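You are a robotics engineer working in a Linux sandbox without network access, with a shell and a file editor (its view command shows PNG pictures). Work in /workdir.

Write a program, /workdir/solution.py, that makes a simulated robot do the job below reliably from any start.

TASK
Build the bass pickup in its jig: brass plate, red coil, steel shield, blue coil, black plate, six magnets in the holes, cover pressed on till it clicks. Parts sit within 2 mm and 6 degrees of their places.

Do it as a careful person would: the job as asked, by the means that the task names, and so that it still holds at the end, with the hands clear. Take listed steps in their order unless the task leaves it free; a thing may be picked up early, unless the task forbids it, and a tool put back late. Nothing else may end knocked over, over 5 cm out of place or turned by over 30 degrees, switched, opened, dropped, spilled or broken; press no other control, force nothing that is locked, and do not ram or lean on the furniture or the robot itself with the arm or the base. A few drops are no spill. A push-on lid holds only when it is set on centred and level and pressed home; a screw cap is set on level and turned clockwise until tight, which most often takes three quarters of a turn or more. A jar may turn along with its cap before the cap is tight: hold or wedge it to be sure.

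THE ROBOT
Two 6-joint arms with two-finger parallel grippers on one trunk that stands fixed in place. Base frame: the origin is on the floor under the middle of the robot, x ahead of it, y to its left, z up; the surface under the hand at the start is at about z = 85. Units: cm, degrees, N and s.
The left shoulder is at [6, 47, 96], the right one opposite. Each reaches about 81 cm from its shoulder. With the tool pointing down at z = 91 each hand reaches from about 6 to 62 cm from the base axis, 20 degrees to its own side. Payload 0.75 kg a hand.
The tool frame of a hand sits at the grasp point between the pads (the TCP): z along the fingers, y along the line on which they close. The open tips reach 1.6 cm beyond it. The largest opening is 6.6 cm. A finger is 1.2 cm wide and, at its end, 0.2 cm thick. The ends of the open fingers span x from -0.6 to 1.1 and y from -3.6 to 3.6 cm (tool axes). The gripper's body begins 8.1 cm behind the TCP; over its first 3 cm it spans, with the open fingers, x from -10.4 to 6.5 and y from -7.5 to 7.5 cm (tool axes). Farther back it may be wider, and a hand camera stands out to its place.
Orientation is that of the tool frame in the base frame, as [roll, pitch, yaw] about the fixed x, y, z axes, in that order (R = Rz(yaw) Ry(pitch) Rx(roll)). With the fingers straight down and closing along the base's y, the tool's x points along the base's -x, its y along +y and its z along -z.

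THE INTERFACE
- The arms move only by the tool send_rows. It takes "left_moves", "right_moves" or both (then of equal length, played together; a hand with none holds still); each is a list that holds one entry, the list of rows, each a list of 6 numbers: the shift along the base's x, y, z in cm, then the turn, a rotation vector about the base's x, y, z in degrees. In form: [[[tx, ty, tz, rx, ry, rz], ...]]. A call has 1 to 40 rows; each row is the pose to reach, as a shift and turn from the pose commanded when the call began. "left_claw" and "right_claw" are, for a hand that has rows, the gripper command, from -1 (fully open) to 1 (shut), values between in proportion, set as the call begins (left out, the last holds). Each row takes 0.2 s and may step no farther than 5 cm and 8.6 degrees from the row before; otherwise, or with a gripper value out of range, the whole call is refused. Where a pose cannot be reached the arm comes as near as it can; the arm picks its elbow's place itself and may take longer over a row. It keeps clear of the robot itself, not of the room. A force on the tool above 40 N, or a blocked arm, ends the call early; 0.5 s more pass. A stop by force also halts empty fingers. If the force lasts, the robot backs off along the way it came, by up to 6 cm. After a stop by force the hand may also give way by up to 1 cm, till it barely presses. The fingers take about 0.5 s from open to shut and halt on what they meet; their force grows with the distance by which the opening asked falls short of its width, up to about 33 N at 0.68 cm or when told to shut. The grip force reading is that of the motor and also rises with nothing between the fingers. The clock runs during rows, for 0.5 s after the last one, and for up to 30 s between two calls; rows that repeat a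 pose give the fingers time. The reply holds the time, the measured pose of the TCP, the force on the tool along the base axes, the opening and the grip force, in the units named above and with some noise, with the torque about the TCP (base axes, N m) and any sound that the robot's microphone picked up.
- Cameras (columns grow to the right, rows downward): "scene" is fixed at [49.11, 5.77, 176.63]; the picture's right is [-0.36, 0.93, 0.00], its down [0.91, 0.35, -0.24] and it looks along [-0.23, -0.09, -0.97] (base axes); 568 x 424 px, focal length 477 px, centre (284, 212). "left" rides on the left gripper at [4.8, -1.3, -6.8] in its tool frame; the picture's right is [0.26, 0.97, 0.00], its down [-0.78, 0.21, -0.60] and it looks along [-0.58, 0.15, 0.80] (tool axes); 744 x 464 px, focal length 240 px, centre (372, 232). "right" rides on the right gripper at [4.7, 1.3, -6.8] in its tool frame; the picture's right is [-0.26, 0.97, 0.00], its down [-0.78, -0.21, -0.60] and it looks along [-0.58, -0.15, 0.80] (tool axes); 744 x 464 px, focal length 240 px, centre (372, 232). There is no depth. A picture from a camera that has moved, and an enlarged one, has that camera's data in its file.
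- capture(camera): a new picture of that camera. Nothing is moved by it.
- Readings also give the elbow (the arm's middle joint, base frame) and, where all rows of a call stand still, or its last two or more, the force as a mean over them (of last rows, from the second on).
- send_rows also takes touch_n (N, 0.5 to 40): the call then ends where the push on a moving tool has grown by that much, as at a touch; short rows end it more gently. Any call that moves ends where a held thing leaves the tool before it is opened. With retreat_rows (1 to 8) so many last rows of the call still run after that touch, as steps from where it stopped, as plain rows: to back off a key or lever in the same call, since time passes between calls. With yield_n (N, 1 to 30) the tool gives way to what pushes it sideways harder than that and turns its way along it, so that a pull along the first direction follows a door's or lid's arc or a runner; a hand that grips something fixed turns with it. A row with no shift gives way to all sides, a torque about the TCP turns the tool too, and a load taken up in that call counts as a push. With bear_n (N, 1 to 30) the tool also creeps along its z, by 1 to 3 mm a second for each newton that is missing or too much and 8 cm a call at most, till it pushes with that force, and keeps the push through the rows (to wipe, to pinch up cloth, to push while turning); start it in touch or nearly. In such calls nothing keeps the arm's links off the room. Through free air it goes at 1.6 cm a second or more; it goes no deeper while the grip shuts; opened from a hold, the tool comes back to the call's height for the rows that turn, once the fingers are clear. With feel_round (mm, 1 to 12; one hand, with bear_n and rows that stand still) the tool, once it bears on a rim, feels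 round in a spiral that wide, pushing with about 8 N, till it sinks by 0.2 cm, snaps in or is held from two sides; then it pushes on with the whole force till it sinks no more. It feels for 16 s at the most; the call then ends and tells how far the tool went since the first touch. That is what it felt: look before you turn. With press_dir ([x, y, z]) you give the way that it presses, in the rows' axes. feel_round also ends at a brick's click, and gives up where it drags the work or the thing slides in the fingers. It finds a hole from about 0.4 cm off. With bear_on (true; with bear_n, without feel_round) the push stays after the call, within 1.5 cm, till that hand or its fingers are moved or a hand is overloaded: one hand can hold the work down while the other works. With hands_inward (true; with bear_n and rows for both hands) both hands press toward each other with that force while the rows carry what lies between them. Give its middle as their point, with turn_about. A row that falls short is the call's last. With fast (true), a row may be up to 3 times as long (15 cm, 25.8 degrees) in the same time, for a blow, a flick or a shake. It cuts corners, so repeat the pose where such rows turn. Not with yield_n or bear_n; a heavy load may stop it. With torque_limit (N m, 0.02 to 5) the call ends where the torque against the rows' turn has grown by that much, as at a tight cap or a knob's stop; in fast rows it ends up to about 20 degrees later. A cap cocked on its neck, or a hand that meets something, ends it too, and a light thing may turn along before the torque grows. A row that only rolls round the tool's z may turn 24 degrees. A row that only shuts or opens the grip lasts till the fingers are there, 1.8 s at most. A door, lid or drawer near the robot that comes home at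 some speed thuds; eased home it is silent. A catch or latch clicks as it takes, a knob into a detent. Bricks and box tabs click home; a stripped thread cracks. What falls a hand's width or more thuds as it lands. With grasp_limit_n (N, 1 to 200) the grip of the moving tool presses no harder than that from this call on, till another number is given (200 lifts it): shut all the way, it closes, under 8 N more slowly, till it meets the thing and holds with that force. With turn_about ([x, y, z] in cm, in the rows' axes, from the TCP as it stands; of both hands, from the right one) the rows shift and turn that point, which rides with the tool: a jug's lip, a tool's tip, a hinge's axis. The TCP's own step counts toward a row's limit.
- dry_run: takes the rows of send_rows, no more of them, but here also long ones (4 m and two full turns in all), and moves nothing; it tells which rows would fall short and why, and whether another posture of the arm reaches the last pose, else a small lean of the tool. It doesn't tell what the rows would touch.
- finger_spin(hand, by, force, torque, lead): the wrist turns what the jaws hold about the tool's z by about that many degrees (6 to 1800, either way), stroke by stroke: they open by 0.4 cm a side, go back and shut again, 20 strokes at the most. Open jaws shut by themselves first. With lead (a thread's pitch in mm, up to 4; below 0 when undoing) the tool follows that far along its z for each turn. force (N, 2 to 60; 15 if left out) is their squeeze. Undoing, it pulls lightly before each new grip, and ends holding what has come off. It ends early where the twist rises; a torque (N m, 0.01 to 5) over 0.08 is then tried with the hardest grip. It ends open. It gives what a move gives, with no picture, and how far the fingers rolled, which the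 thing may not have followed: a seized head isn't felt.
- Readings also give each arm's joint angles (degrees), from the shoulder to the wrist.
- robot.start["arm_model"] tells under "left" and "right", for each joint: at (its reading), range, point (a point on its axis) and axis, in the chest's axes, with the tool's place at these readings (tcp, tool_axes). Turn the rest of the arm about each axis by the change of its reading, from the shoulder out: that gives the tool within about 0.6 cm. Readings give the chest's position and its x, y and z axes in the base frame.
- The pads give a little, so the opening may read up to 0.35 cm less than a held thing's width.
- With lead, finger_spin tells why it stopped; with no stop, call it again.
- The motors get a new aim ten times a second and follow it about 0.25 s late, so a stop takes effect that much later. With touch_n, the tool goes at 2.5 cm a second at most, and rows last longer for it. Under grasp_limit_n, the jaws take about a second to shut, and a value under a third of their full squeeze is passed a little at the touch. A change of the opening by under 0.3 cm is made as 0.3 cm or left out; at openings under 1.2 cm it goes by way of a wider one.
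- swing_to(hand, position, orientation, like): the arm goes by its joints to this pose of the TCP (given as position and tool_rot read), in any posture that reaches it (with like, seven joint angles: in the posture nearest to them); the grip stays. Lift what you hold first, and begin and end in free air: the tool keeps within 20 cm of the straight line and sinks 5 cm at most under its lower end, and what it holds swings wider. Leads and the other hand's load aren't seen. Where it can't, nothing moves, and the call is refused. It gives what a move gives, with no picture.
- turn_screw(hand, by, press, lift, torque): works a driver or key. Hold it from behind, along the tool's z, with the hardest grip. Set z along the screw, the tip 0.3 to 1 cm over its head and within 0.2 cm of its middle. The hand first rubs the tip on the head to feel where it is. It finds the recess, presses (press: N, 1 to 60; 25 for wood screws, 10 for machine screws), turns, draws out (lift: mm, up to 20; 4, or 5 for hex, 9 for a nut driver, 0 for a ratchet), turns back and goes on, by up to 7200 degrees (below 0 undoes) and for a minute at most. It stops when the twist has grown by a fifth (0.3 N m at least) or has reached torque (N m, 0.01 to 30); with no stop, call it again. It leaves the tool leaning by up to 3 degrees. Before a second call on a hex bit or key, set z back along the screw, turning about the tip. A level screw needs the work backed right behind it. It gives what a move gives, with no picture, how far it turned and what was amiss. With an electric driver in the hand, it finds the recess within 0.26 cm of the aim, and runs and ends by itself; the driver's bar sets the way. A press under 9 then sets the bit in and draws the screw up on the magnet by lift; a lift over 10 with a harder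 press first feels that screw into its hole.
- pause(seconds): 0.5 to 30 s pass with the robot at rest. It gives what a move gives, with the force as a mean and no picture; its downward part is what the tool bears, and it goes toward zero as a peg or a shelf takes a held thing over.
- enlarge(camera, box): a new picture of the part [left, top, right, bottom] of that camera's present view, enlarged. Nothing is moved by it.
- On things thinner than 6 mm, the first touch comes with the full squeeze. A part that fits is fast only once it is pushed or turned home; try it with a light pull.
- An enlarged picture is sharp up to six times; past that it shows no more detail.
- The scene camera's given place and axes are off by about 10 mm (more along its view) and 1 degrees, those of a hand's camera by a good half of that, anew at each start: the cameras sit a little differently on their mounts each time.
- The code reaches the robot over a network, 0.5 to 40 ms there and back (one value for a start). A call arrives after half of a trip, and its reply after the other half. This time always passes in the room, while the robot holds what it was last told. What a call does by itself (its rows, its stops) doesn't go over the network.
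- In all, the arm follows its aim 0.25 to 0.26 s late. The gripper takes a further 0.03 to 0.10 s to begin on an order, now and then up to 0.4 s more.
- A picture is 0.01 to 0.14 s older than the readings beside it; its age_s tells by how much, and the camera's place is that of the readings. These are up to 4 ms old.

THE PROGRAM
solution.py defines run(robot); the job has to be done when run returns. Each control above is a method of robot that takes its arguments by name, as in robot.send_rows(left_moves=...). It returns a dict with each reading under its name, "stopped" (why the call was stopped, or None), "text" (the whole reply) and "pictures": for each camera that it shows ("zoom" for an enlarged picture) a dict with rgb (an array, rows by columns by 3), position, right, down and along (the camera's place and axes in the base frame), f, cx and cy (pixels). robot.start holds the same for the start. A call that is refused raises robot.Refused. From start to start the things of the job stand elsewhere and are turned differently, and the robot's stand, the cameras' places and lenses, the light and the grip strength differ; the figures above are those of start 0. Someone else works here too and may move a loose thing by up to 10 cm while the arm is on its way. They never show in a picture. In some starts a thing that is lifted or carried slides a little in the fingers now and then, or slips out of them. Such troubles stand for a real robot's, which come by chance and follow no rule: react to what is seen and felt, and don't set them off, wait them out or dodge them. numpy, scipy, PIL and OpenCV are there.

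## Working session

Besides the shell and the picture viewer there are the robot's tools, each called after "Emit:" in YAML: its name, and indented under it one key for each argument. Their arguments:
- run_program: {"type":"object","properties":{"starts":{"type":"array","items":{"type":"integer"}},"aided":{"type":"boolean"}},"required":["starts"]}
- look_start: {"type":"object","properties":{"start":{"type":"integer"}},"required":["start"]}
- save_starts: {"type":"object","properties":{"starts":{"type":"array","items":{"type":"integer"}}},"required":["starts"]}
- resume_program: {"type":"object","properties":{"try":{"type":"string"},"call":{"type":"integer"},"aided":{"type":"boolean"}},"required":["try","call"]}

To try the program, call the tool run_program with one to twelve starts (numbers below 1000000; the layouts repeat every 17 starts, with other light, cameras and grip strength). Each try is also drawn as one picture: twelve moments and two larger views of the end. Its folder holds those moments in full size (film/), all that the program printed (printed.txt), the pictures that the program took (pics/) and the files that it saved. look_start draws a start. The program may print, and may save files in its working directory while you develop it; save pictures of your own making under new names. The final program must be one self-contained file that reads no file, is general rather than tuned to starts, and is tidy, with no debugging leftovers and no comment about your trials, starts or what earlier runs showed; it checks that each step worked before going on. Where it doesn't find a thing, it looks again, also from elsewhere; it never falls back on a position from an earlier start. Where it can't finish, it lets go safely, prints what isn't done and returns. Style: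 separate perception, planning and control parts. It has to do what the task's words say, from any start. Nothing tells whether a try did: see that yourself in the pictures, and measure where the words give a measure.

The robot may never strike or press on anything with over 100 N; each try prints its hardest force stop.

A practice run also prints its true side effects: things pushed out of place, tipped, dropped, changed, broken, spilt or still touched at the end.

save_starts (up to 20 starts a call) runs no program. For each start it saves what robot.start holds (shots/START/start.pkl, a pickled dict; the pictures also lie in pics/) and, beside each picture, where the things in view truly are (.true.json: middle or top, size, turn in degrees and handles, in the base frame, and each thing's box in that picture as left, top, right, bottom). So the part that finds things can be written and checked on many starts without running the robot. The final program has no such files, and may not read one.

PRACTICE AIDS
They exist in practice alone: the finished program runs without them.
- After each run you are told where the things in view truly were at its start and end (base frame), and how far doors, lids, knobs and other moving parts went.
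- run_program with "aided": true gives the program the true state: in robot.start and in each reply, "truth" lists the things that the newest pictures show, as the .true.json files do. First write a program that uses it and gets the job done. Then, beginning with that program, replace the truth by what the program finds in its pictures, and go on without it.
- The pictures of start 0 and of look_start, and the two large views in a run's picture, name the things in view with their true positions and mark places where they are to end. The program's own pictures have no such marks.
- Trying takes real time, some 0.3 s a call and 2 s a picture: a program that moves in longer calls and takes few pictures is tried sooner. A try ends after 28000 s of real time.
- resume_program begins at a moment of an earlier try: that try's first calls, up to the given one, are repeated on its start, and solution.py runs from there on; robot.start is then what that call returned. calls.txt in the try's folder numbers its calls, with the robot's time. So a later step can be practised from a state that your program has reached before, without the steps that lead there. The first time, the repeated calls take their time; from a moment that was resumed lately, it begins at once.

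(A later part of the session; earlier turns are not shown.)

```bash
cd /workdir && cat src/h_hand.py src/f_plan.py
```

```text
# ======================================================================================
# Control, part 2: a hand that takes things and sets them down, guided by its camera.
# ======================================================================================

CRUISE = BENCH + 7.5  # nothing on the way reaches up to this height


class Hand:
    def __init__(self, robot, side, stock):
        self.arm = Arm(robot, side)
        self.eye = Eye(robot, self.arm)
        self.stock = stock
        self.outward = 1 if side == 'left' else -1
        self.origin = None  # the poses of the held thing and of the tool as it was taken

    @property
    def holding(self):
        held = self.eye.held
        return held is not None and abs(self.arm.opening - held.shape.size[1] + 0.1) < 0.35

    def parking(self, out=42):
        return pointing_down([27, self.outward * out, BENCH + 21])

    def look(self, *focus):
        if self.eye.held and not self.holding:
            raise Trouble(f'the {self.eye.held.name} slipped out')
        sensible = self.eye.look(self.stock.things, focus)
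        if sensible:
            self.stock.weed(focus)
        return sensible

    def calibrate(self):
        """Go aside, noting on the way how the camera sees the fingers."""
        views = [self.eye.view]
        for outs, enough in (((24, 33, 42), 0.85), ((20, 30, 42), 0.7)):
            for out in outs:
                self.arm.move(self.parking(out))
                views.append(self.eye.capture())
            if self.eye.find_mount(views, enough):
                return
        raise Trouble(f'the {self.arm.side} camera does not show its fingers')

    def travel(self, goal, opening=None):
        """Go up, across and down; a wide turn leads through the heading away from the shoulder."""
        start = self.arm.tool
        below = self.eye.held.frame[:3, 3] if self.eye.held else TIP
        over = [raised(frame, max(0.0, CRUISE - apply(frame, below)[2])) for frame in (start, goal)]
        change = difference(over[1], over[0])
        if norm(change[3:]) > 120:
            yaw = outward_yaw(spun(start, 180), self.arm.shoulder, True)
            over.insert(1, moved(over[0], np.r_[change[:3] / 2, 0, 0, yaw]))
        self.arm.move(*over, goal, opening=opening)

    def rise(self, height):
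        self.arm.slide(TIP, apply(self.arm.drawn_in(raised(self.arm.tool, height)), TIP), pace=0.75)

    def settle(self, local, goal, leeway, depth_leeway, turn_leeway=np.inf, tries=4):
        """Steer a frame that rides on the tool to the goal, by the readings."""
        arm = self.arm
        arm.strain = 0.0
        for _ in range(tries):
            error = difference(goal, arm.tool @ local)
            askew = skew(error) > turn_leeway
            if arm.blocked or norm(error[:2]) < leeway and abs(error[2]) < depth_leeway and not askew:
                return
            target = raised(goal, -error[2]) if 0 < error[2] < depth_leeway else goal
            if askew:
                arm.move(target @ inverse(local), pace=1.0)
            else:
                arm.slide(local[:3, 3], target[:3, 3])

    def sink(self, local, goal, stride=0.4):
        """Lower a frame that rides on the tool to the goal in short steps, unless it is blocked."""
        arm, point = self.arm, local[:3, 3]
        arm.strain = 0.0
        for _ in range(16):
            error = goal[:3, 3] - apply(arm.tool, point)
            if arm.blocked or error[2] > -0.04:
                return
            arm.slide(point, apply(arm.tool, point) + np.r_[0.5 * error[:2], max(error[2], -stride) - 0.02])

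    def confirm(self, thing):
        """Make sure that the thing is where it is thought to be."""
        sensible = self.look(thing)
        if thing.support < 0.75:
            rests = () if thing.name == 'magnet' else rests_of(thing.name)
            others = [flat_pose([*thing.frame[:2, 3], rest], yaw_of(thing.frame)) for rest in rests
                      if abs(rest - thing.frame[2, 3]) > 0.2]
            self.eye.look_closer(thing, [thing.frame] + others, self.stock.things)
        if not thing.shown or not (sensible or self.look(thing)) or miscoloured(self.eye.view, self.eye.camera, thing):
            raise Missing(thing)

    def take(self, thing, grip):
        arm, local = self.arm, inverse(grip.hold)
        thing.frame = spun(thing.frame, grip.take_yaw)
        clear = max(0.4, thing.shape.blocks[0][1][2] - apply(grip.hold, TIP)[2])
        self.travel(raised(thing.frame @ grip.hold, clear + 5.0), opening=FULL_OPENING)
        self.confirm(thing)
        arm.move(raised(thing.frame @ grip.hold, clear + 1.8), opening=thing.shape.size[1] + 1.6)
        for _ in range(3):
            believed = thing.frame
            self.settle(local, raised(believed, clear + 0.7), 0.25, 0.4, 1.0)
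            self.confirm(thing)
            if norm(difference(thing.frame, believed)[:3]) < 0.6:
                break
        self.settle(local, raised(thing.frame, clear), 0.15, 0.3, tries=2)
        self.sink(local, raised(thing.frame, 0.45), stride=0.8)
        self.sink(local, thing.frame, stride=0.2)
        if difference(thing.frame, arm.tool @ local)[2] > 0.12:
            self.settle(local, raised(thing.frame, 0.15), 0.25, 0.15, tries=3)
        self.sink(local, thing.frame, stride=0.15)
        if difference(thing.frame, arm.tool @ local)[2] < -0.35:
            raise Trouble(f'the fingers do not get down beside the {thing.name}')
        arm.grip(0, rows=4)
        self.eye.held = Thing(thing.name, inverse(arm.tool) @ thing.frame, GRASPED)
        if not self.holding:
            self.eye.held = None
            arm.grip(thing.shape.size[1] + 1.6)
            raise Trouble(f'the fingers missed the {thing.name}')
        self.origin = thing.frame, arm.tool
        self.stock.remove(thing)
        self.stock.stir()
        self.rise(3.0)

    def sight(self, seat_of, handling, side):
        """Bring the held thing over its seat; a long one would hide that, so look from beside it first."""
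        held = self.eye.held
        if held.name != 'magnet':
            self.travel(plan_sighting(seat_of(), handling, side) @ inverse(held.frame))
            self.look()
        self.travel(raised(seat_of(), handling.entry + 3.0) @ inverse(held.frame))

    def wiggle(self, seat):
        """Rub the held thing to and fro over its seat, so that it drops in."""
        sways = [(0.55, 0, 0), (-0.55, 0, 0), (0, 0.45, 0), (0, -0.45, 0), (0, 0, 1.5), (0, 0, -1.5),
                 (0.3, 0.3, 0), (-0.3, -0.3, 0), (0, 0, 0)]
        self.arm.nudge([np.r_[seat[:3, :2] @ (x, y), 0, 0, yaw] for x, y, yaw in sways for _ in range(2)])

    def line_up(self, seat_of, handling):
        """Hold the thing square just above where it enters, even if it turns in the fingers meanwhile."""
        held = self.eye.held
        for _ in range(3):
            self.settle(held.frame, raised(seat_of(), handling.entry + 1.0), 0.25, 0.4, 0.35)
            self.settle(held.frame, raised(seat_of(), handling.entry + 0.45), 0.15, 0.25, tries=2)
            if not self.look() or self.stock.jig_astray:
                raise Lost('the jig is not seen where it should be')
            if not held.shown:
                raise Trouble(f'the {held.name} cannot be made out in the fingers')
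            if skew(difference(seat_of(), self.eye.held_frame)) < (1.2 if held.name == 'magnet' else 0.8):
                return

    def back_off(self, seat):
        """Lift the held thing out again, levelled first so that it cannot jam on a pin and lift the rest."""
        held, frame = self.eye.held, self.eye.held_frame
        slope = np.ptp(end_heights(frame, held.shape, seat))
        if slope > 0.25:
            self.arm.move(raised(pose(frame[:3, 3], seat[:3, :3]), slope / 2) @ inverse(held.frame), pace=1.0)
        self.rise(1.8)

    def enter(self, seat_of, handling, offset):
        """Line the held thing up and lower it a little way in; gives how high its ends still are."""
        held = self.eye.held
        self.line_up(seat_of, handling)
        seat = seat_of() @ pose(offset)
        self.settle(held.frame, raised(seat, handling.entry + 0.15), handling.leeway, 0.09, tries=7)
        begun = raised(seat, max(release_height(held, handling), handling.entry - 0.6))
        self.sink(held.frame, begun, stride=0.3)
        self.look()
        if held.name == 'brass plate' and end_heights(self.eye.held_frame, held.shape, begun).max() > 0.2:
            self.wiggle(seat)
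            self.sink(held.frame, begun)
            self.look()
        return end_heights(self.eye.held_frame, held.shape, begun)

    def insert(self, seat_of, handling):
        """Bring the held thing down into its seat, trying a little to the side where it catches."""
        held = self.eye.held
        for attempt, offset in enumerate(ENTRY_OFFSETS):
            if attempt % 2 == 0:
                self.sight(seat_of, handling, (-1) ** (attempt // 2))
            self.look()
            if self.enter(seat_of, handling, offset).max() < 0.25:
                self.sink(held.frame, raised(seat_of(), release_height(held, handling)))
                return
            self.back_off(seat_of())
        raise Lost(f'the {held.name} does not go into its place')

    def release(self):
        """Open the fingers a little; gives the thing, where it was let go."""
        thing = Thing(self.eye.held.name, self.eye.held_frame, RELEASED)
        self.eye.held = None
        self.stock.add(thing)
        self.arm.grip(thing.shape.size[1] + 0.7)
        return thing

    def put_back(self):
        """Set the held thing down where it was taken from."""
        held = self.eye.held
        self.travel(raised(self.origin[1], 5.0))
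        self.look()
        goal = plan_return(*self.origin, held, self.arm.shoulder)
        self.settle(held.frame, raised(goal, 1.2), 0.05, 0.2, 1.0, tries=7)
        self.sink(held.frame, raised(goal, 0.05))
        self.release()

    def set_down(self):
        """Lower the held thing onto whatever is below it."""
        below = pose([*self.eye.held_frame[:2, 3], BENCH])
        self.sink(self.eye.held.frame, below, stride=0.7)
        self.release()

    def withdraw(self):
        self.rise(2.5)
        self.arm.move(raised(self.arm.tool, 2.0), opening=FULL_OPENING)

    def clear(self, anywhere=False):
        """Get the hand empty and up from the work."""
        if self.holding and anywhere:
            self.set_down()
        elif self.holding:
            self.put_back()
        self.eye.held = None
        if self.arm.opening < FULL_OPENING - 0.5:
            self.withdraw()

    def press(self, spot, opening, forces):
        """Press down at a tool pose, ever harder; tells whether something was heard to snap home."""
        self.travel(raised(spot, 3.0), opening=opening)
        self.look()
        self.settle(np.eye(4), raised(spot, 0.7), 0.1, 0.25, 1.5)
        snapped = False
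        for force in forces:
            if not snapped:
                self.arm.nudge([np.zeros(3)] * 10, bear_n=force, press_dir=[0, 0, -1])
                snapped = any(sound in self.arm.reply['text'] for sound in ('snap', 'click'))
        self.arm.move(raised(self.arm.tool, 5.0))
        return snapped


# ======================================================================================
# Planning: how to hold each thing so that one arm can both take it and set it down.
# ======================================================================================

# Distances of the wrist from the shoulder. In a strained arm the joints' friction reads as an overload.
COMFORTABLE, STRAINED, FARTHEST = 56.0, 57.3, 59.3
WRIST = np.array([0, 0, -20.0])  # in the tool frame
TIP = np.array([0.23, 0, 1.7])   # the middle of the fingertips, in the tool frame
TIP_HALF_WIDTH = 0.48


@dataclass
class Handling:
    """Heights of a thing's underside above its seat, and where the fingertips take it."""
    level: float      # of the seat above the jig's top
    entry: float      # where it meets the fences, the pins or the holes
    release: float    # where it is let go
    tips: float       # of the fingertips above its underside
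    leeway: float     # how far it may be off sideways as it enters
    proud: float = 0.24  # where it counts as seated


HANDLING = {
    'brass plate': Handling(0.0, FENCE, 0.04, 0.15, 0.03),
    'red coil': Handling(0.5, 2.4, 0.1, 0.3, 0.05),
    'steel shield': Handling(1.5, 1.4, 0.25, -0.15, 0.05),
    'blue coil': Handling(1.7, 1.2, 0.1, 0.3, 0.05),
    'black plate': Handling(2.7, 0.2, 0.08, -0.12, 0.035),
    'magnet': Handling(0.5, 2.4, 1.4, 2.0, 0.05),
    'cover': Handling(0.5, 2.4, 0.4, 1.2, 0.06, proud=0.6),
}
# Where to try a thing in turn, in its seat's frame; the camera judges its distance from the hand least well.
ENTRY_OFFSETS = ((0, 0, 0), (-0.03, 0, 0), (0.04, 0, 0), (-0.08, 0, 0), (0, 0.07, 0), (0, -0.07, 0))


@dataclass
class Grip:
    side: str
    hold: np.ndarray  # the tool's pose in the thing's frame
    take_yaw: float   # the thing looks the same turned by these, where it lies and where it goes
    seat_yaw: float
    cost: float


def pointing_down(position, yaw=0.0, tilt=0.0):
    """A tool pose with the fingers down, their tips swung by the tilt toward the yaw's direction."""
    return pose(position, turn([0, 0, yaw]) @ turn([0, -tilt, 0]) @ np.diag([-1.0, 1, -1]))


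def tips_at(position, yaw=0.0, tilt=0.0):
    """The same, with the fingertips' lowest corner at the position's height."""
    return raised(pointing_down(position, yaw, tilt), TIP_HALF_WIDTH * np.sin(np.radians(tilt))) @ pose(-TIP)


def spun(frame, yaw):
    return frame @ flat_pose((0, 0, 0), yaw)


def outward_yaw(frame, shoulder, round_thing):
    """The turn that leaves a thing looking the same and its x pointing most nearly away from the shoulder."""
    away = frame[:2, 3] - shoulder[:2]
    yaw = wrap(np.degrees(np.arctan2(away[1], away[0])) - yaw_of(frame))
    return yaw if round_thing else 180.0 * (abs(yaw) > 90)


def stretch(tool, shoulder):
    return norm(apply(raised(tool, 0.5), WRIST) - shoulder)


def plan_grip(frames, spots, shoulders, round_thing):
    """The arm and the least tilted hold, with the fingertips at one of the spots, that reach the frames."""
    grips = []
    for side, shoulder in shoulders.items():
        yaws = [outward_yaw(frame, shoulder, round_thing) for frame in frames]
        for tilt in range(10 * round_thing, 41, 2):
            for spot in spots:
                hold = tips_at(spot, 0, tilt)
                reach = max(stretch(spun(frame, yaw) @ hold, shoulder) for frame, yaw in zip(frames, yaws))
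                if reach < FARTHEST:
                    cost = (tilt + max(0, tilt - 30) - 4 * spot[0] + 0.1 * reach
                            + 8 * max(0.0, reach - COMFORTABLE) + 40 * max(0.0, reach - STRAINED))
                    grips.append(Grip(side, hold, yaws[0], yaws[-1], cost))
    if not grips:
        raise Trouble('it is out of reach')
    return min(grips, key=lambda grip: grip.cost)


def plan_transfer(thing, seat, shoulders):
    magnet = thing.name == 'magnet'
    tips = max(HANDLING[thing.name].tips, BENCH - thing.frame[2, 3])
    spots = [(-back, 0, tips) for back in ([0.0] if magnet else [1.5, 2.0, 2.5])]
    return plan_grip([thing.frame, seat], spots, shoulders, magnet)


def plan_vantages(things):
    """Hands and poses from which to look over the bench; the first four show the middle of it."""
    x, y = np.median([thing.frame[:2, 3] for thing in things], axis=0) if things else (48.0, 0.0)
    places = [('left', -13, 4, 17), ('left', -9, 4, 12), ('right', -13, -6, 17), ('right', -9, -6, 12),
              ('right', -7, -20, 16), ('right', -20, -16, 18), ('right', -4, -8, 16),
              ('left', -7, 16, 16), ('left', -20, 10, 18), ('left', -4, 4, 16)]
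    return [(side, pointing_down([x + ahead, y + aside, BENCH + height], 0, 10))
            for side, ahead, aside, height in places]


def plan_sighting(seat, handling, side):
    """Where to hold a thing so that the camera sees past it to its seat; side 1 is away from the robot."""
    aside = raised(seat, max(handling.entry + 3.0, 4.0))
    return aside @ pose([-3.0, 4.0 * side * np.sign(seat[0, 1]), 0])


def plan_inspections(seat, grip):
    return [seat @ pose(offset) @ grip.hold for offset in ((0, 0, 5), (-3, 3, 6), (-3, -3, 6))]


def plan_return(origin, taken_with, held, shoulder):
    """How to lay a held thing back: level, unless it has turned so far in the fingers that this strains the arm."""
    if stretch(origin @ inverse(held.frame), shoulder) < max(STRAINED, stretch(taken_with, shoulder)) + 0.3:
        return origin
    leaning = pose(origin[:3, 3], (taken_with @ held.frame)[:3, :3])
    return raised(leaning, -end_heights(leaning, held.shape, origin).min())


def release_height(held, handling):
    """How near its seat a held thing can come, given that the fingertips may reach below it."""
    tips = apply(inverse(held.frame), TIP + np.outer([-1, 1], [TIP_HALF_WIDTH, 0, 0]))
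    return max(handling.release, 0.03 - tips[:, 2].min())


def skew(error):
    """How much a difference of two poses is turned; a lean counts for less than a turn about the upright."""
    return norm(error[3:] * [0.4, 0.4, 1])


def end_heights(frame, shape, seat):
    """How high above the seat the two ends of a shape at that pose are."""
    return apply(inverse(seat) @ frame, np.outer([1, -1], [shape.size[0] / 2, 0, 0]))[:, 2]
```

```bash
cd /workdir && cat src/g_arm.py src/e_eye.py
```

```text
# ======================================================================================
# Control, part 1: one arm with soft, sticking joints and readings that are somewhat off.
# ======================================================================================

JOINTS = [0, 1, 3, 4, 5, 6]
# How far a joint's aim has to lead it before it slides, toward lower and toward higher angles.
PLAY = np.array([[-0.15, -1.45, -0.33, -0.1, -0.13, -0.18], [0.15, 0.9, 0.33, 0.1, 0.13, 0.18]])
# The torques read at the shoulder and the elbow at the two ends of their play.
SLIDING_TORQUE = {1: (4.9, -1.9), 2: (2.3, -1.4)}
FULL_OPENING = 6.6


class Kinematics:
    def __init__(self, model, chest):
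        self.zero = np.array(model['at'])[JOINTS]
        self.range = np.array(model['range'])[JOINTS]
        self.points = apply(chest, model['point'])[JOINTS]
        axes = np.array(model['axis'])[JOINTS] @ chest[:3, :3].T
        self.axes = axes / np.linalg.norm(axes, axis=1)[:, None]
        self.home = chest @ pose(model['tcp'], Rotation.from_matrix(np.array(model['tool_axes']).T).as_matrix())
        self.shoulder = self.points[1]

    def forward(self, joints):
        """The tool's pose, and its shift and turn for one degree of each joint."""
        frame, axes, points = np.eye(4), [], []
        for axis, point, angle in zip(self.axes, self.points, joints - self.zero):
            axes.append(frame[:3, :3] @ axis)
            points.append(apply(frame, point))
            rotation = turn(axis * angle)
            frame = frame @ pose(point - rotation @ point, rotation)
        frame = frame @ self.home
        return frame, np.c_[np.radians(np.cross(axes, frame[:3, 3] - np.array(points))), axes].T

    def solve(self, goal, joints):
        """The joint angles near the given ones that bring the tool to the goal, or None."""
        joints = np.array(joints, float)
        for _ in range(60):
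            frame, jacobian = self.forward(joints)
            error = difference(goal, frame)
            if norm(error) < 1e-3:
                return joints if np.all((joints > self.range[:, 0]) & (joints < self.range[:, 1])) else None
            step = np.linalg.solve(jacobian.T @ jacobian + 1e-6 * np.eye(6), jacobian.T @ error)
            joints += step / max(1, np.abs(step).max() / 15)
        return None


class Calibration:
    """Kalman filter for how the true tool pose differs from the one that is read.

    Its state holds an offset for each joint, a fixed shift, and a shift and turn that hold only nearby.
    """

    NEARBY = np.array([0.12, 0.12, 0.1, 0.5, 0.5, 0.4])
    UNKNOWN = np.r_[1.5, 0.6, 0.8, 3.0, 3.0, 3.0, 2.2, 2.2, 0.6, NEARBY]

    def __init__(self, kinematics):
        self.kinematics = kinematics
        self.state = np.zeros(15)
        self.covariance = spread(self.UNKNOWN)

    def tool(self, joints):
        frame, jacobian = self.kinematics.forward(joints + self.state[:6])
        return moved(frame, self.state[9:] + np.r_[self.state[6:9], 0, 0, 0]), jacobian

    def joints(self, tool, near):
        goal = moved(tool, -self.state[9:] - np.r_[self.state[6:9], 0, 0, 0])
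        joints = self.kinematics.solve(goal, near + self.state[:6])
        return None if joints is None else joints - self.state[:6]

    def travelled(self, joint_change):
        keep = np.r_[np.ones(9), np.full(6, np.exp(-norm(joint_change) / 60))]
        self.state *= keep
        self.covariance = self.covariance * np.outer(keep, keep)
        self.covariance[9:, 9:] += spread(self.NEARBY) * (1 - keep[-1] ** 2)

    def unsettle(self):
        self.covariance[9:, 9:] += spread(2 * self.NEARBY)

    def distrust(self):
        self.covariance += spread(self.UNKNOWN / 2)

    def camera(self, joints, mount):
        """The pose expected of a camera on the tool, its covariance, and its change with the state."""
        tool, jacobian = self.tool(joints)
        camera = tool @ mount
        lever = np.eye(6)
        lever[:3, 3:] = np.radians(np.cross(np.eye(3), camera[:3, 3] - tool[:3, 3])).T
        slopes = lever @ np.c_[jacobian, np.eye(6)[:, :3], np.eye(6)]
        return camera, slopes @ self.covariance @ slopes.T + spread(np.repeat([0.01, 0.05], 3)), slopes

    def learn(self, joints, mount, result):
        camera, covariance, slopes = self.camera(joints, mount)
        gain = self.covariance @ slopes.T @ np.linalg.inv(covariance)
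        for _ in range(2):
            self.state += gain @ difference(result.camera, camera)
            camera = self.tool(joints)[0] @ mount
        self.covariance -= gain @ (covariance - result.covariance) @ gain.T


class Arm:
    """Moves the true tool, making up for the play of the joints."""

    def __init__(self, robot, side):
        self.robot, self.side = robot, side
        chest = pose(robot.start['chest position'], np.array(robot.start['chest axes']).T)
        self.kinematics = Kinematics(robot.start['arm_model'][side], chest)
        self.calibration = Calibration(self.kinematics)
        self.read(robot.start)
        self.lead = np.zeros(6)  # where each joint's aim lies within its play
        self.strain = 0.0        # how much of the latest descent failed to come about

    @property
    def aim(self):
        return self.joints + self.lead

    @property
    def tool(self):
        return self.calibration.tool(self.joints)[0]

    @property
    def shoulder(self):
        return self.kinematics.shoulder + self.calibration.state[6:9]

    @property
    def blocked(self):
        return self.strain > 0.5

    def reading(self, name):
        return self.reply[f'{self.side}_{name}']

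    def read(self, reply):
        """Take in a reply, fitting the joint angles to the tool pose, which is read more finely than they are."""
        self.reply = reply
        self.opening = self.reading('opening')
        joints = np.array(self.reading('joint angles'))[JOINTS]
        rotation = Rotation.from_euler('xyz', self.reading('tool_rot'), degrees=True).as_matrix()
        frame, jacobian = self.kinematics.forward(joints)
        weights = np.repeat([8.0, 1.0], 3)
        weighted = weights[:, None] * jacobian
        error = weights * difference(pose(self.reading('position'), rotation), frame)
        self.joints = joints + np.linalg.solve(weighted.T @ weighted + 0.3 * np.eye(6), weighted.T @ error)

    def feel_lead(self):
        """Where the motors' torques plainly tell of another lead than the one reckoned, believe them."""
        frame, jacobian = self.kinematics.forward(self.joints)
        force = np.array(self.reading('force'))
        moment = self.reading('torque') + np.cross(frame[:3, :3] @ WRIST / 100, force)
        torques = jacobian.T @ np.r_[np.degrees(force) / 100, moment]
        for joint, ends in SLIDING_TORQUE.items():
            felt = np.interp(-torques[joint], -np.array(ends), PLAY[:, joint])
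            if abs(felt - self.lead[joint]) > 0.2 + 0.12 * np.ptp(PLAY[:, joint]):
                self.lead[joint] = felt

    def send(self, aims, opening=None, **options):
        """Run through the aims, given as joint angles."""
        before, pushed, origin = self.joints, aims[-1] - self.aim, self.kinematics.forward(self.aim)[0]
        rows = [difference(self.kinematics.forward(aim)[0], origin).tolist() for aim in aims]
        options[f'{self.side}_moves'] = [rows]
        if opening is not None:
            options[f'{self.side}_claw'] = float(np.clip(1 - 2 * opening / FULL_OPENING, -1, 1))
        try:
            self.read(self.robot.send_rows(**options))
        except self.robot.Refused as refusal:
            raise Trouble(f'a move was refused: {refusal}') from refusal
        slid = self.joints - before
        self.calibration.travelled(slid)
        self.lead = np.clip(self.lead + pushed - slid * ((np.abs(slid) < 0.1) | (slid * pushed < 0)), *PLAY)
        self.feel_lead()
        self.strain = 0.0
        if self.reply['stopped'] and 'bear_n' not in options:
            raise Trouble(f"the {self.side} hand was stopped: {self.reply['stopped']}")

    def nudge(self, steps, **options):
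        """Shift and turn the commanded pose by each of the steps, whatever the arm makes of it."""
        commanded = self.kinematics.forward(self.aim)[0]
        self.send([self.solve(moved(commanded, step), self.aim) for step in steps], **options)

    def solve(self, goal, near):
        joints = self.kinematics.solve(goal, near)
        if joints is None:
            raise Trouble(f'the {self.side} hand cannot get there')
        return joints

    def grip(self, opening, rows=3, **options):
        self.send([self.aim] * rows, opening, **options)

    def drawn_in(self, frame):
        """The tool pose, brought nearer to the shoulder if it would strain the arm more than it is now."""
        inward = self.shoulder - apply(frame, WRIST)
        limit = max(STRAINED, norm(self.shoulder - apply(self.tool, WRIST)))
        return moved(frame, max(0.0, 1 - limit / norm(inward)) * inward * [1, 1, 0])

    def path(self, goals, pace):
        """Joint angles along straight lines through the goals."""
        path, start = [self.joints], self.tool
        for goal in goals:
            change = difference(goal, start)
            count = int(np.ceil(max(norm(change[:3]) / pace, norm(change[3:]) / 6.5, 1e-6)))
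            for share in np.arange(1, count + 1) / count:
                joints = self.calibration.joints(self.drawn_in(moved(start, change * share)), path[-1])
                if joints is None:
                    raise Trouble(f'the {self.side} hand cannot get there')
                path.append(joints)
            start = goal
        return path

    def move(self, *goals, opening=None, pace=3.0):
        """Go through the goals, arriving within a millimetre or two once the arm's sag there is known."""
        path, aims, lead = self.path(goals, pace), [], self.lead
        for here, there in zip(path, path[1:]):
            change = there - here
            wanted = np.where(np.abs(change) > 0.04, np.where(change > 0, PLAY[1], PLAY[0]), lead)
            if abs(wanted[1] - lead[1]) > 0.5:
                aims.append(here + np.r_[lead[0], wanted[1], lead[2:]])
            lead = wanted
            aims.append(there + lead)
        aims.append(aims[-1])
        for first in range(0, len(aims), 40):
            self.send(aims[first:first + 40], opening)
        self.lead = lead
        self.feel_lead()

    def slide(self, point, goal, pace=0.5):
        """Bring a point of the tool to the goal by shifts alone, which the arm follows more finely than turns."""
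        joints, aim, lead, aims = self.joints, self.aim, self.lead, []
        start = apply(self.tool, point)
        count = int(np.ceil(norm(goal - start) / pace + 1e-6))
        for share in np.arange(1, count + 1) / count:
            tool, jacobian = self.calibration.tool(joints)
            response = jacobian[:3] + np.radians(np.cross(jacobian[3:].T, tool[:3, :3] @ point)).T
            wanted = start + share * (goal - start) - apply(tool, point)
            commanded, jacobian = self.kinematics.forward(aim)
            per_shift = np.linalg.inv(jacobian)[:, :3]
            shift = wanted.copy()
            for _ in range(80):
                strained = lead + per_shift @ shift
                shift += 0.4 * (wanted - response @ (strained - np.clip(strained, *PLAY)))
            after = self.solve(moved(commanded, shift), aim)
            strained = lead + after - aim
            aim, lead = after, np.clip(strained, *PLAY)
            joints = joints + strained - lead
            aims.append(aim)
        strain, drop = self.strain, start[2] - goal[2]
        self.send(aims + [aim])
        sunk = start[2] - apply(self.tool, point)[2]
        if drop > -0.5 and (sunk < 0.6 * drop or drop < 0.1):
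            self.strain = max(0.0, strain + drop - sunk)


# ======================================================================================
# Perception, part 3: a hand's camera, which tells where the hand is and what it holds.
# ======================================================================================

# Doubts of a held thing's pose, in the tool's axes.
HELD = np.array([0.02, 0.02, 0.02, 0.2, 0.2, 0.1])
GRASPED = np.array([0.15, 0.08, 0.1, 1.5, 2.0, 1.0])
SLID = np.array([0.5, 0.1, 0.4, 2.5, 6.0, 1.5])
# The doubt of a camera that was placed by things on a rack, in the base's axes.
DRAGGED = np.array([0.15, 0.15, 0.03, 0.1, 0.1, 0.2])


def block_corners(thing):
    return [apply(thing.frame, np.array(np.meshgrid(*np.array(block).T)).reshape(3, -1).T * [1.01, 1.05, 1])
            for block in thing.shape.blocks]


class Eye:
    def __init__(self, robot, arm):
        self.robot, self.arm = robot, arm
        self.view = View(robot.start['pictures'][arm.side])
        self.mount = inverse(arm.tool) @ self.view.camera
        self.held = None  # a thing whose pose is given in the tool frame

    @property
    def camera(self):
        return self.arm.tool @ self.mount

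    @property
    def held_frame(self):
        return self.arm.tool @ self.held.frame

    def capture(self):
        self.view = View(self.robot.capture(camera=self.arm.side)['pictures'][self.arm.side])
        return self.view

    def find_mount(self, views, enough):
        """Work out from the fingers in the views how the camera truly sits on the hand."""
        fingers = [Thing('fingers', np.eye(4), shape=finger_shape(self.arm.opening))]
        orders = [views[first:] + views[:first] for first in range(len(views))]
        best = max((place_camera(order, self.mount, spread(np.repeat([shift, 0.5], 3)), fingers)
                    for order in orders for shift in (0.5, 0.9)), key=lambda result: result.support)
        if best.support > enough:
            self.mount = best.camera
        return best.support > enough

    def follow_held(self, things):
        held, to_tool = self.held, inverse(self.arm.tool)
        blockers = [Thing(thing.name, to_tool @ thing.frame) for thing in things if thing.name == 'black plate']
        best = place_thing(self.view, self.mount, held, blockers)
        for doubt in (GRASPED, SLID):
            if best.support < 0.85:
                slid = place_thing(self.view, self.mount, Thing(held.name, held.frame, doubt), blockers)
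                best = slid if slid.support > best.support + 0.06 else best
        if best.support < 0.85:
            best = count_holes(self.view, self.mount, best, blockers)
        held.seen, held.support = best.seen, best.support
        if best.support > 0.45:
            held.frame, held.doubt = best.frame, np.maximum(best.doubt, HELD)
        for corners in block_corners(held):
            self.view.blank(corners, self.mount)

    def find_camera(self, things):
        """Fit the camera to the things as a whole, searching wider if they do not bear it out."""
        calibration, joints = self.arm.calibration, self.arm.joints
        result = place_camera([self.view], *calibration.camera(joints, self.mount)[:2], things)
        if result.support < 0.7:
            calibration.unsettle()
            wider = place_camera([self.view], *calibration.camera(joints, self.mount)[:2], things)
            result = wider if wider.support > result.support + 0.05 else result
        return result

    def anchor(self, result, things):
        """The loose things may all have been dragged along; the jig and what is built in it then tell better."""
        work = Fit(result.camera, result.covariance, [found for found in result.things if not found.loose])
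        if work.seen < 150 or self.held and any(covers(found, self.held_frame[:3, 3]) for found in work.things):
            return
        loose = [found for found in result.things if found.loose]
        anchored = place_camera([self.view], result.camera, spread(DRAGGED), work.things, loose)
        if anchored.support > work.support + 0.03 and norm(difference(anchored.camera, result.camera)[:3]) > 0.06:
            self.arm.calibration.unsettle()
            for thing, found in zip(things, result.things):
                if thing.loose:
                    thing.doubt = np.maximum(thing.doubt, ROUGH / 3)
                    found.frame = anchored.camera @ inverse(result.camera) @ found.frame
            result.camera = anchored.camera

    def look(self, things, focus=()):
        """Correct the hand's pose and those of the things from a new picture; tells whether it made sense."""
        view, calibration = self.capture(), self.arm.calibration
        for corners in finger_hulls(self.arm.opening):
            view.blank(corners, self.mount)
        if self.held:
            self.follow_held(things)
        for thing in things:
            thing.seen = thing.support = 0.0
        near = [thing for thing in things if norm(thing.frame[:2, 3] - self.camera[:2, 3]) < 30]
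        if not near:
            return False
        result = self.find_camera(near)
        self.anchor(result, near)
        start = [result.camera] + [thing.frame for thing in result.things]
        for number, (thing, found) in enumerate(zip(near, result.things)):
            others = [other for other in result.things if other is not found]
            if found.seen > 30 and thing in focus:
                again = place_thing(view, result.camera, thing, others)
                found = max(found, again, key=lambda option: option.support)
            if found.seen > 60 and found.support < 0.8 and thing.loose:
                again = place_thing(view, result.camera, Thing(thing.name, found.frame, ROUGH * 1.3), others)
                if again.support > max(0.6, found.support + 0.1) and again.seen > 0.7 * found.seen:
                    found, thing.frame, thing.doubt = again, again.frame, np.maximum(thing.doubt, ROUGH)
            if thing in focus or thing.loose and found.support < 0.8:
                again = count_holes(view, result.camera, found, others)
                if again is not found:
                    found, thing.frame, thing.doubt = again, again.frame, np.maximum(thing.doubt, RELEASED)
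            start[number + 1] = found.frame
        camera, covariance, _ = calibration.camera(self.arm.joints, self.mount)
        result = fit([view], camera, covariance, near, reaches=(3, 2, 1.5), start=start)
        for thing, found in zip(near, result.things):
            thing.seen, thing.support = found.seen, found.support
        if sum(thing.seen * thing.support for thing in near if thing.shown) < max(80, 0.3 * result.seen):
            return False
        calibration.learn(self.arm.joints, self.mount, result)
        for thing, found in zip(near, result.things):
            if thing.shown:
                thing.take_over(found)
        return True

    def look_closer(self, thing, guesses, others):
        """Search the last picture for a thing that may lie anyhow near one of the guesses."""
        others = [other for other in others if other is not thing]
        found = search_nearby(self.view, self.camera, thing.name, guesses, others)
        if found.shown and found.support > thing.support + 0.1:
            thing.doubt = found.doubt
            thing.take_over(found)
```

```bash
cd /workdir && cat src/e_stock.py src/d_scene.py; cat dev/x_slip2.py
```

```text
# ======================================================================================
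# Perception, part 4: what lies where.
# ======================================================================================

FENCE_PLAY = np.array([0.06, 0.06, 0, 0, 0, 0.4])  # how far the brass plate can shift and turn in the jig


class Stock:
    def __init__(self):
        self.named = {}      # the jig, the magnet rack and the parts that are yet to be built in
        self.magnets = []    # those that may still stand in their rack
        self.built = []
        self.shift = np.zeros(6)  # of what is built, from the middle of the jig
        self.proven = set()  # the things that a hand's camera has borne out

    @property
    def things(self):
        return list(self.named.values()) + self.magnets + self.built

    @property
    def stack(self):
        """The frame of the pickup that is being built."""
        return raised(moved(self.named['jig'].frame, self.shift), JIG_TOP)

    @property
    def unproven(self):
        done = [thing.name for thing in self.built]
        return [name for name in TINTS if self.named.get(name) not in self.proven and name not in done]

    @property
    def jig_astray(self):
        """Whether the latest look should have shown the jig, and showed neither it nor what is built in it."""
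        jig, stacked = self.named['jig'], any(part.seen > 400 and part.support > 0.7 for part in self.built)
        return jig.seen > 150 and not jig.shown and not stacked

    def add(self, thing):
        thing.loose = True
        if thing.name == 'magnet':
            self.magnets.append(thing)
        else:
            self.named[thing.name] = thing
        if thing.name == 'magnet rack':
            self.magnets = []
            for socket in SOCKETS:
                self.add(Thing('magnet', thing.frame @ pose(socket), ROUGH))

    def remove(self, thing):
        self.named = {name: other for name, other in self.named.items() if other is not thing}
        self.magnets = [other for other in self.magnets if other is not thing and thing.name != 'magnet rack']

    def lose(self, thing):
        """Forget a thing that was not where it should be; with a magnet, what else was amiss at its rack."""
        self.remove(thing)
        if thing.name == 'magnet':
            for other in self.things:
                if other.loose and other.name.startswith('magnet') and other.seen > 60 and not other.shown:
                    self.remove(other)

    def weed(self, spared):
        """Forget the loose things that the latest look shows to be gone."""
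        for thing in self.proven - set(spared):
            if thing.loose and thing in self.things and thing.seen > 200 and thing.support < 0.45:
                self.remove(thing)

    def forget(self):
        for thing in self.things:
            if thing.loose and not covers(self.named['jig'], thing.frame[:3, 3]):
                self.remove(thing)

    def build_in(self, thing, seat):
        """The pins line the parts up, so where each one is seen to lie tells where they all are."""
        self.remove(thing)
        self.built.append(thing)
        before, weight = self.stack, 0.15 if thing.name == 'magnet' else 0.5
        self.shift = np.clip(self.shift + weight * difference(thing.frame, seat), -FENCE_PLAY, FENCE_PLAY)
        thing.frame, thing.loose = seat, False
        for part in self.built:
            part.frame = self.stack @ inverse(before) @ part.frame
        thing.doubt = self.named['jig'].doubt = np.zeros(6)

    def stir(self):
        """Allow for a rack, and all on it, being dragged a little as something is taken from it."""
        for thing in self.things:
            if thing.loose:
                thing.doubt = np.maximum(thing.doubt, ROUGH / 3)

    def guess_missing(self, view, camera):
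        """Search a distant view for the things of which nothing is known."""
        for name in self.unproven:
            if name not in self.named:
                thing = search(view, camera, name, rests_of(name)[0], self.named.values())
                if thing:
                    self.add(Thing(name, thing.frame, ROUGH))

    def gauge(self, view):
        """Correct the things' places, and give the camera's, by how large the things look in a distant view."""
        adrift = [Thing(name, thing.frame, (3, 3, 0, 0, 0, 3)) for name, thing in self.named.items()]
        result = fit([view], view.camera, spread([0.1, 0.1, 3, 0.1, 0.1, 0.1]), adrift, reaches=(2, 2, 1.5, 1.5, 1.5))
        for thing in result.things:
            self.add(Thing(thing.name, thing.frame, ROUGH))
        return result.camera

    def review(self, view, camera):
        """Note which things the latest look bore out."""
        self.proven |= {thing for thing in self.named.values() if convincing(view, camera, thing)}

    def prove(self, finds):
        if any(finds):
            thing = max(filter(None, finds), key=lambda find: find.support * min(find.seen, 500) ** 0.3)
            self.add(thing)
            self.proven.add(thing)

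    def prove_missing(self, sights):
        """Search close views for the things that are not borne out yet."""
        for name in self.unproven:
            known = [thing for thing in self.named.values() if thing in self.proven]
            self.prove([search_closely(*sight, name, known, rests_of(name)) for sight in sights])

    def prove_on_jig(self, sights, name):
        """Search close views for a part that has come to lie on the jig, or on what is built in it."""
        top = max([BENCH + JIG_TOP] + [part.frame[2, 3] + part.shape.size[2] for part in self.built])
        others = [thing for thing in self.named.values() if thing.loose]
        finds = [search_closely(*sight, name, others, (top, top + 0.8)) for sight in sights]
        self.prove([find for find in finds if find and covers(self.named['jig'], find.frame[:3, 3], 1.0)
                    and find.frame[2, 3] > top - 0.15])

    def conclude(self, sights):
        """Drop what was not borne out, and name the darker of the two grey plates black."""
        for name in set(self.unproven) & set(self.named):
            self.remove(self.named[name])
        if 'jig' in self.named:
            self.named['jig'].loose = False
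        if all(name in self.named for name in GREYS):
            plates = sorted((self.named[name] for name in GREYS), key=lambda plate: brightness(sights, plate))
            for name, plate in zip(GREYS, plates):
                plate.name, plate.shape = name, SHAPES[name]
                self.add(plate)


# ======================================================================================
# Perception, part 2: finding a thing anywhere on the bench, by its outline and colour.
# ======================================================================================

PLAN_CORNER, PLAN_SIZE, PLAN_SCALE = np.array([14.0, -52.0]), np.array([58, 100]), 4
# The ranges of warmth (red over blue) and rosiness (red and blue over green) of each top, in the order of search.
TINTS = {
    'jig': ((0.08, 0.6), (-0.2, 0.1)),
    'cover': ((-0.03, 0.3), (-0.25, 0.03)),
    'blue coil': ((-1.0, -0.2), (-0.15, 0.25)),
    'red coil': ((0.15, 1.0), (0.11, 1.0)),
    'brass plate': ((0.06, 1.0), (-1.0, -0.02)),
    'black plate': ((-0.15, 0.25), (-0.11, 0.09)),
    'steel shield': ((-0.15, 0.25), (-0.11, 0.09)),
    'magnet rack': ((0.1, 0.6), (-0.15, 0.15)),
}
FURNISHINGS = ('jig', 'magnet rack')
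GREYS = ('black plate', 'steel shield')  # alike but for their brightness
LOOKALIKES = (*GREYS, 'red coil', 'blue coil')


def plan_of(view, camera, height):
    """The edges in the level plane at that height, as if seen from straight above."""
    cells = np.mgrid[:PLAN_SIZE[0] * PLAN_SCALE, :PLAN_SIZE[1] * PLAN_SCALE].T
    pixels = view.project(np.dstack([PLAN_CORNER + cells / PLAN_SCALE, np.full(cells.shape[:2], height)]), camera)
    shown = cv2.erode(view.shows(pixels).astype(np.uint8), np.ones((3, 3), np.uint8))
    return edge_field(edge_contrast(view.sample(view.rgb, pixels)) * shown[..., None], 0.6)


def candidates(view, camera, shape, foot, count=12):
    """The level poses at which the shape's top edges match best, each with its score."""
    edges = shape.edges[(shape.edges[:, [5, 11]] == 0).all(axis=1) & (np.abs(shape.edges[:, 10] - 1) < 0.5)]
    lengthwise = np.abs(edges[:, 3]) > 0.9999
    weights = np.where(lengthwise, 0.4 / lengthwise.sum(), 0.6 / np.sum(~lengthwise))[:, None]
    half = int(np.hypot(edges[:, 0], edges[:, 1]).max() * PLAN_SCALE) + 2
    plan = np.pad(plan_of(view, camera, foot + np.median(edges[:, 2])), ((half, half), (half, half), (0, 0)))
    yaws, scores = np.arange(0, 180, 110 // max(half, 25)), []
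    for yaw in yaws:
        rotation = turn([0, 0, yaw])[:2, :2]
        cells = np.round(edges[:, :2] @ rotation.T * PLAN_SCALE).astype(int) + half
        template = np.zeros((2 * half + 1, 2 * half + 1, 2), np.float32)
        np.add.at(template, (cells[:, 1], cells[:, 0]), weights * doubled(edges[:, 6:8] @ rotation.T))
        scores.append(cv2.matchTemplate(plan, template, cv2.TM_CCORR))
    best, turned, found = np.max(scores, axis=0), np.argmax(scores, axis=0), []
    for _ in range(count):
        _, score, _, (column, row) = cv2.minMaxLoc(best)
        place = PLAN_CORNER + np.array([column, row]) / PLAN_SCALE
        found.append((score, flat_pose([*place, foot], yaws[turned[row, column]])))
        cv2.circle(best, (column, row), int(2.5 * PLAN_SCALE), -1, -1)
    return found


def colours_along(view, camera, thing, across):
    """Warmth, rosiness and brightness along two lines, that far to each side of the thing's middle."""
    length, height = thing.shape.size[0], thing.shape.blocks[0][1][2]
    points = [[x, side * across, height] for x in np.linspace(-0.4, 0.4, 16) * length for side in (-1, 1)]
    pixels = view.project(apply(thing.frame, points), camera)
    red, green, blue = view.sample(view.rgb, pixels[None])[0, view.shows(pixels)].astype(float).T
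    light = np.max([red, green, blue], axis=0)
    return (red - blue) / (light + 40), (red - 2 * green + blue) / (light + 40), light


def paleness(view, camera, frame, height):
    """How much bluer light comes from a magnet-sized spot over the frame than from around it."""
    circle = np.array([turn([0, 0, angle])[0] for angle in range(0, 360, 30)])
    blues = []
    for radius in (0.2, 0.95):
        pixels = view.project(apply(frame, radius * circle + [0, 0, height]), camera)
        blues.append(view.sample(view.rgb, pixels[None])[0, view.shows(pixels), 2] + 10.0)
    return np.median(blues[0]) / np.median(blues[1]) if min(map(len, blues)) >= 6 else 1.0


def socket_shows(view, camera, socket):
    """Whether there is a magnet's pale top or a dark hole."""
    return paleness(view, camera, socket, MAGNET_LENGTH) > 1.2 or paleness(view, camera, socket, 0.9) < 0.65


def likeness(view, camera, thing):
    """How far the colours on a thing and around it are as they should be, from 0 to 1."""
    warmth, rosiness, _ = colours_along(view, camera, thing, 0.97)
    if len(warmth) < 8:
        return 0.0
    (coldest, warmest), (greenest, rosiest) = TINTS[thing.name]
    share = np.mean((coldest < warmth) & (warmth < warmest) & (greenest < rosiness) & (rosiness < rosiest))
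    if thing.name == 'jig':
        around = colours_along(view, camera, thing, thing.shape.size[1] / 2 + 0.8)[0]
        share *= 0.3 + 0.7 * np.mean(np.r_[around < np.median(warmth) - 0.1, 1])
    if thing.name == 'magnet rack':
        share *= np.mean([socket_shows(view, camera, thing.frame @ pose(socket)) for socket in SOCKETS])
    return share


def miscoloured(view, camera, thing):
    """Whether the colours on a thing are rather those of something else with a similar outline."""
    if thing.name == 'magnet':
        return paleness(view, camera, thing.frame, MAGNET_LENGTH) < 0.85
    rival = max(likeness(view, camera, Thing(name, thing.frame, shape=thing.shape)) for name in LOOKALIKES)
    return rival > likeness(view, camera, thing) + (0.3 if thing.name in LOOKALIKES else 0.6)


def convincing(view, camera, thing):
    """Whether the edges and the colours in a close view bear out a thing that was fitted to it."""
    support, alike = (0.75, 0.45) if thing.name in FURNISHINGS else (0.6, 0.3)  # plain outlines are easily mistaken
    return thing.seen > 100 and thing.support > support and likeness(view, camera, thing) > alike


def brightness(sights, thing):
    """How bright a thing's top is beside the whole picture, over the views that show it."""
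    shares = [colours_along(view, camera, thing, 0.97)[2] / view.rgb.mean() for view, camera in sights]
    return np.median(np.concatenate(shares))


def covers(thing, point, margin=0.0):
    """Whether the point lies over or under the thing."""
    return bool(np.all(np.abs(apply(inverse(thing.frame), point)[:2]) < thing.shape.size[:2] / 2 + margin))


def side_by_side(thing, other):
    relative = inverse(other.frame) @ thing.frame
    return abs(relative[0, 3]) < 2.5 and abs(relative[1, 3]) < 34 and abs(wrap(yaw_of(relative), 180)) < 10


def rests_of(name):
    """The heights at which a thing may lie, the likeliest first."""
    return (BENCH,) if name in FURNISHINGS else (BENCH + RAIL_TOP, BENCH)


def search(view, camera, name, foot, taken):
    """What looks most like the named thing, lying level at that height and on nothing taken."""
    best, least = None, 0.2
    for score, frame in candidates(view, camera, SHAPES[name], foot):
        thing = Thing(name, frame, (0.3, 0.3, 0, 0, 0, 2))
        if any(side_by_side(thing, other) for other in taken if not {name, other.name} & set(FURNISHINGS)):
            score *= 1.5  # parts most likely still lie in a row in their rack
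        if score > least and not any(covers(other, frame[:3, 3], 1.0) for other in taken):
            thing = fit([view], camera, spread(np.zeros(6)), [thing], reaches=(2, 1.5)).things[0]
            score *= likeness(view, camera, thing)
            if score > least:
                best, least = thing, score
    return best


def count_holes(view, camera, thing, others):
    """A row of holes also matches whole holes farther along; gives the fit that the thing's ends bear out too."""
    if thing.name not in (*LOOKALIKES, 'cover') or thing.seen < 350:
        return thing
    shifted = [Thing(thing.name, thing.frame @ pose([count * PITCH, 0, 0]), RELEASED)
               for count in (-3, -2, -1, 1, 2, 3)]
    best = max((fit([view], camera, spread(np.zeros(6)), [option], others).things[0] for option in shifted),
               key=lambda option: option.support * (option.seen > 0.5 * thing.seen))
    return best if best.support > max(0.72, thing.support + 0.07) else thing


def search_nearby(view, camera, name, frames, others):
    """The best fit of a thing near any of the frames; the first of them, and lying level, is the likeliest."""
    best = None
    for doubt in [ROUGH] + [ASTRAY] * (name not in FURNISHINGS):
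        for frame in frames:
            found = count_holes(view, camera, place_thing(view, camera, Thing(name, frame, doubt), others), others)
            found.doubt = doubt
            if best is None or found.shown and found.support > best.support + 0.08 and found.frame[2, 3] > BENCH - 0.2:
                best = found
    return best


def search_closely(view, camera, name, known, feet):
    """The named thing, lying at about one of these heights, if a close view leaves no doubt of it."""
    guesses = [search(view, camera, name, foot, known) for foot in feet]
    best = search_nearby(view, camera, name, [guess.frame for guess in guesses if guess], known)
    return best if best and convincing(view, camera, best) and (best.doubt is ROUGH or best.support > 0.7) else None

# ---- experiment: let long parts fall while over or beside the jig; no magnets ----
import random
DONE=set();RNG=[None];PLAN={}
def _fall(self,where):
    h=self.eye.held
    if RNG[0] is None:RNG[0]=random.Random(int(1e4*abs(self.arm.joints.sum())))
    if h.name not in PLAN:PLAN[h.name]=RNG[0].choice(['','','high','high','low','aside'])
    if PLAN[h.name]==where:
        PLAN[h.name]='';at=self.eye.held_frame[:3,3]
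        self.arm.grip(h.shape.size[1]+.6,rows=4);self.arm.grip(h.shape.size[1]-.6,rows=4)
        self.eye.capture();SUM.append('D'+where[0].upper())
        say('DROP',h.name,where,at,[(t['centre'],t['foot_top_z'],t['yaw']) for t in TRUTH[0] or [] if h.name.split()[0] in t['name']])
        if not self.holding:raise Trouble('dropped '+h.name)
        self.arm.grip(0)
_sight=Hand.sight;_lu=Hand.line_up
def sight(self,seat_of,handling,side):
    self.travel(plan_sighting(seat_of(),handling,side)@inverse(self.eye.held.frame));_fall(self,'aside')
    _sight(self,seat_of,handling,side);_fall(self,'high')
def line_up(self,*a):_lu(self,*a);_fall(self,'low')
Hand.sight=sight;Hand.line_up=line_up
def _build(self):
    for hand in self.hands.values():hand.calibrate()
    for name in LAYERS:self.persist(self.install,name,0.0)
Job.build=_build
ATTEMPTS=5
```

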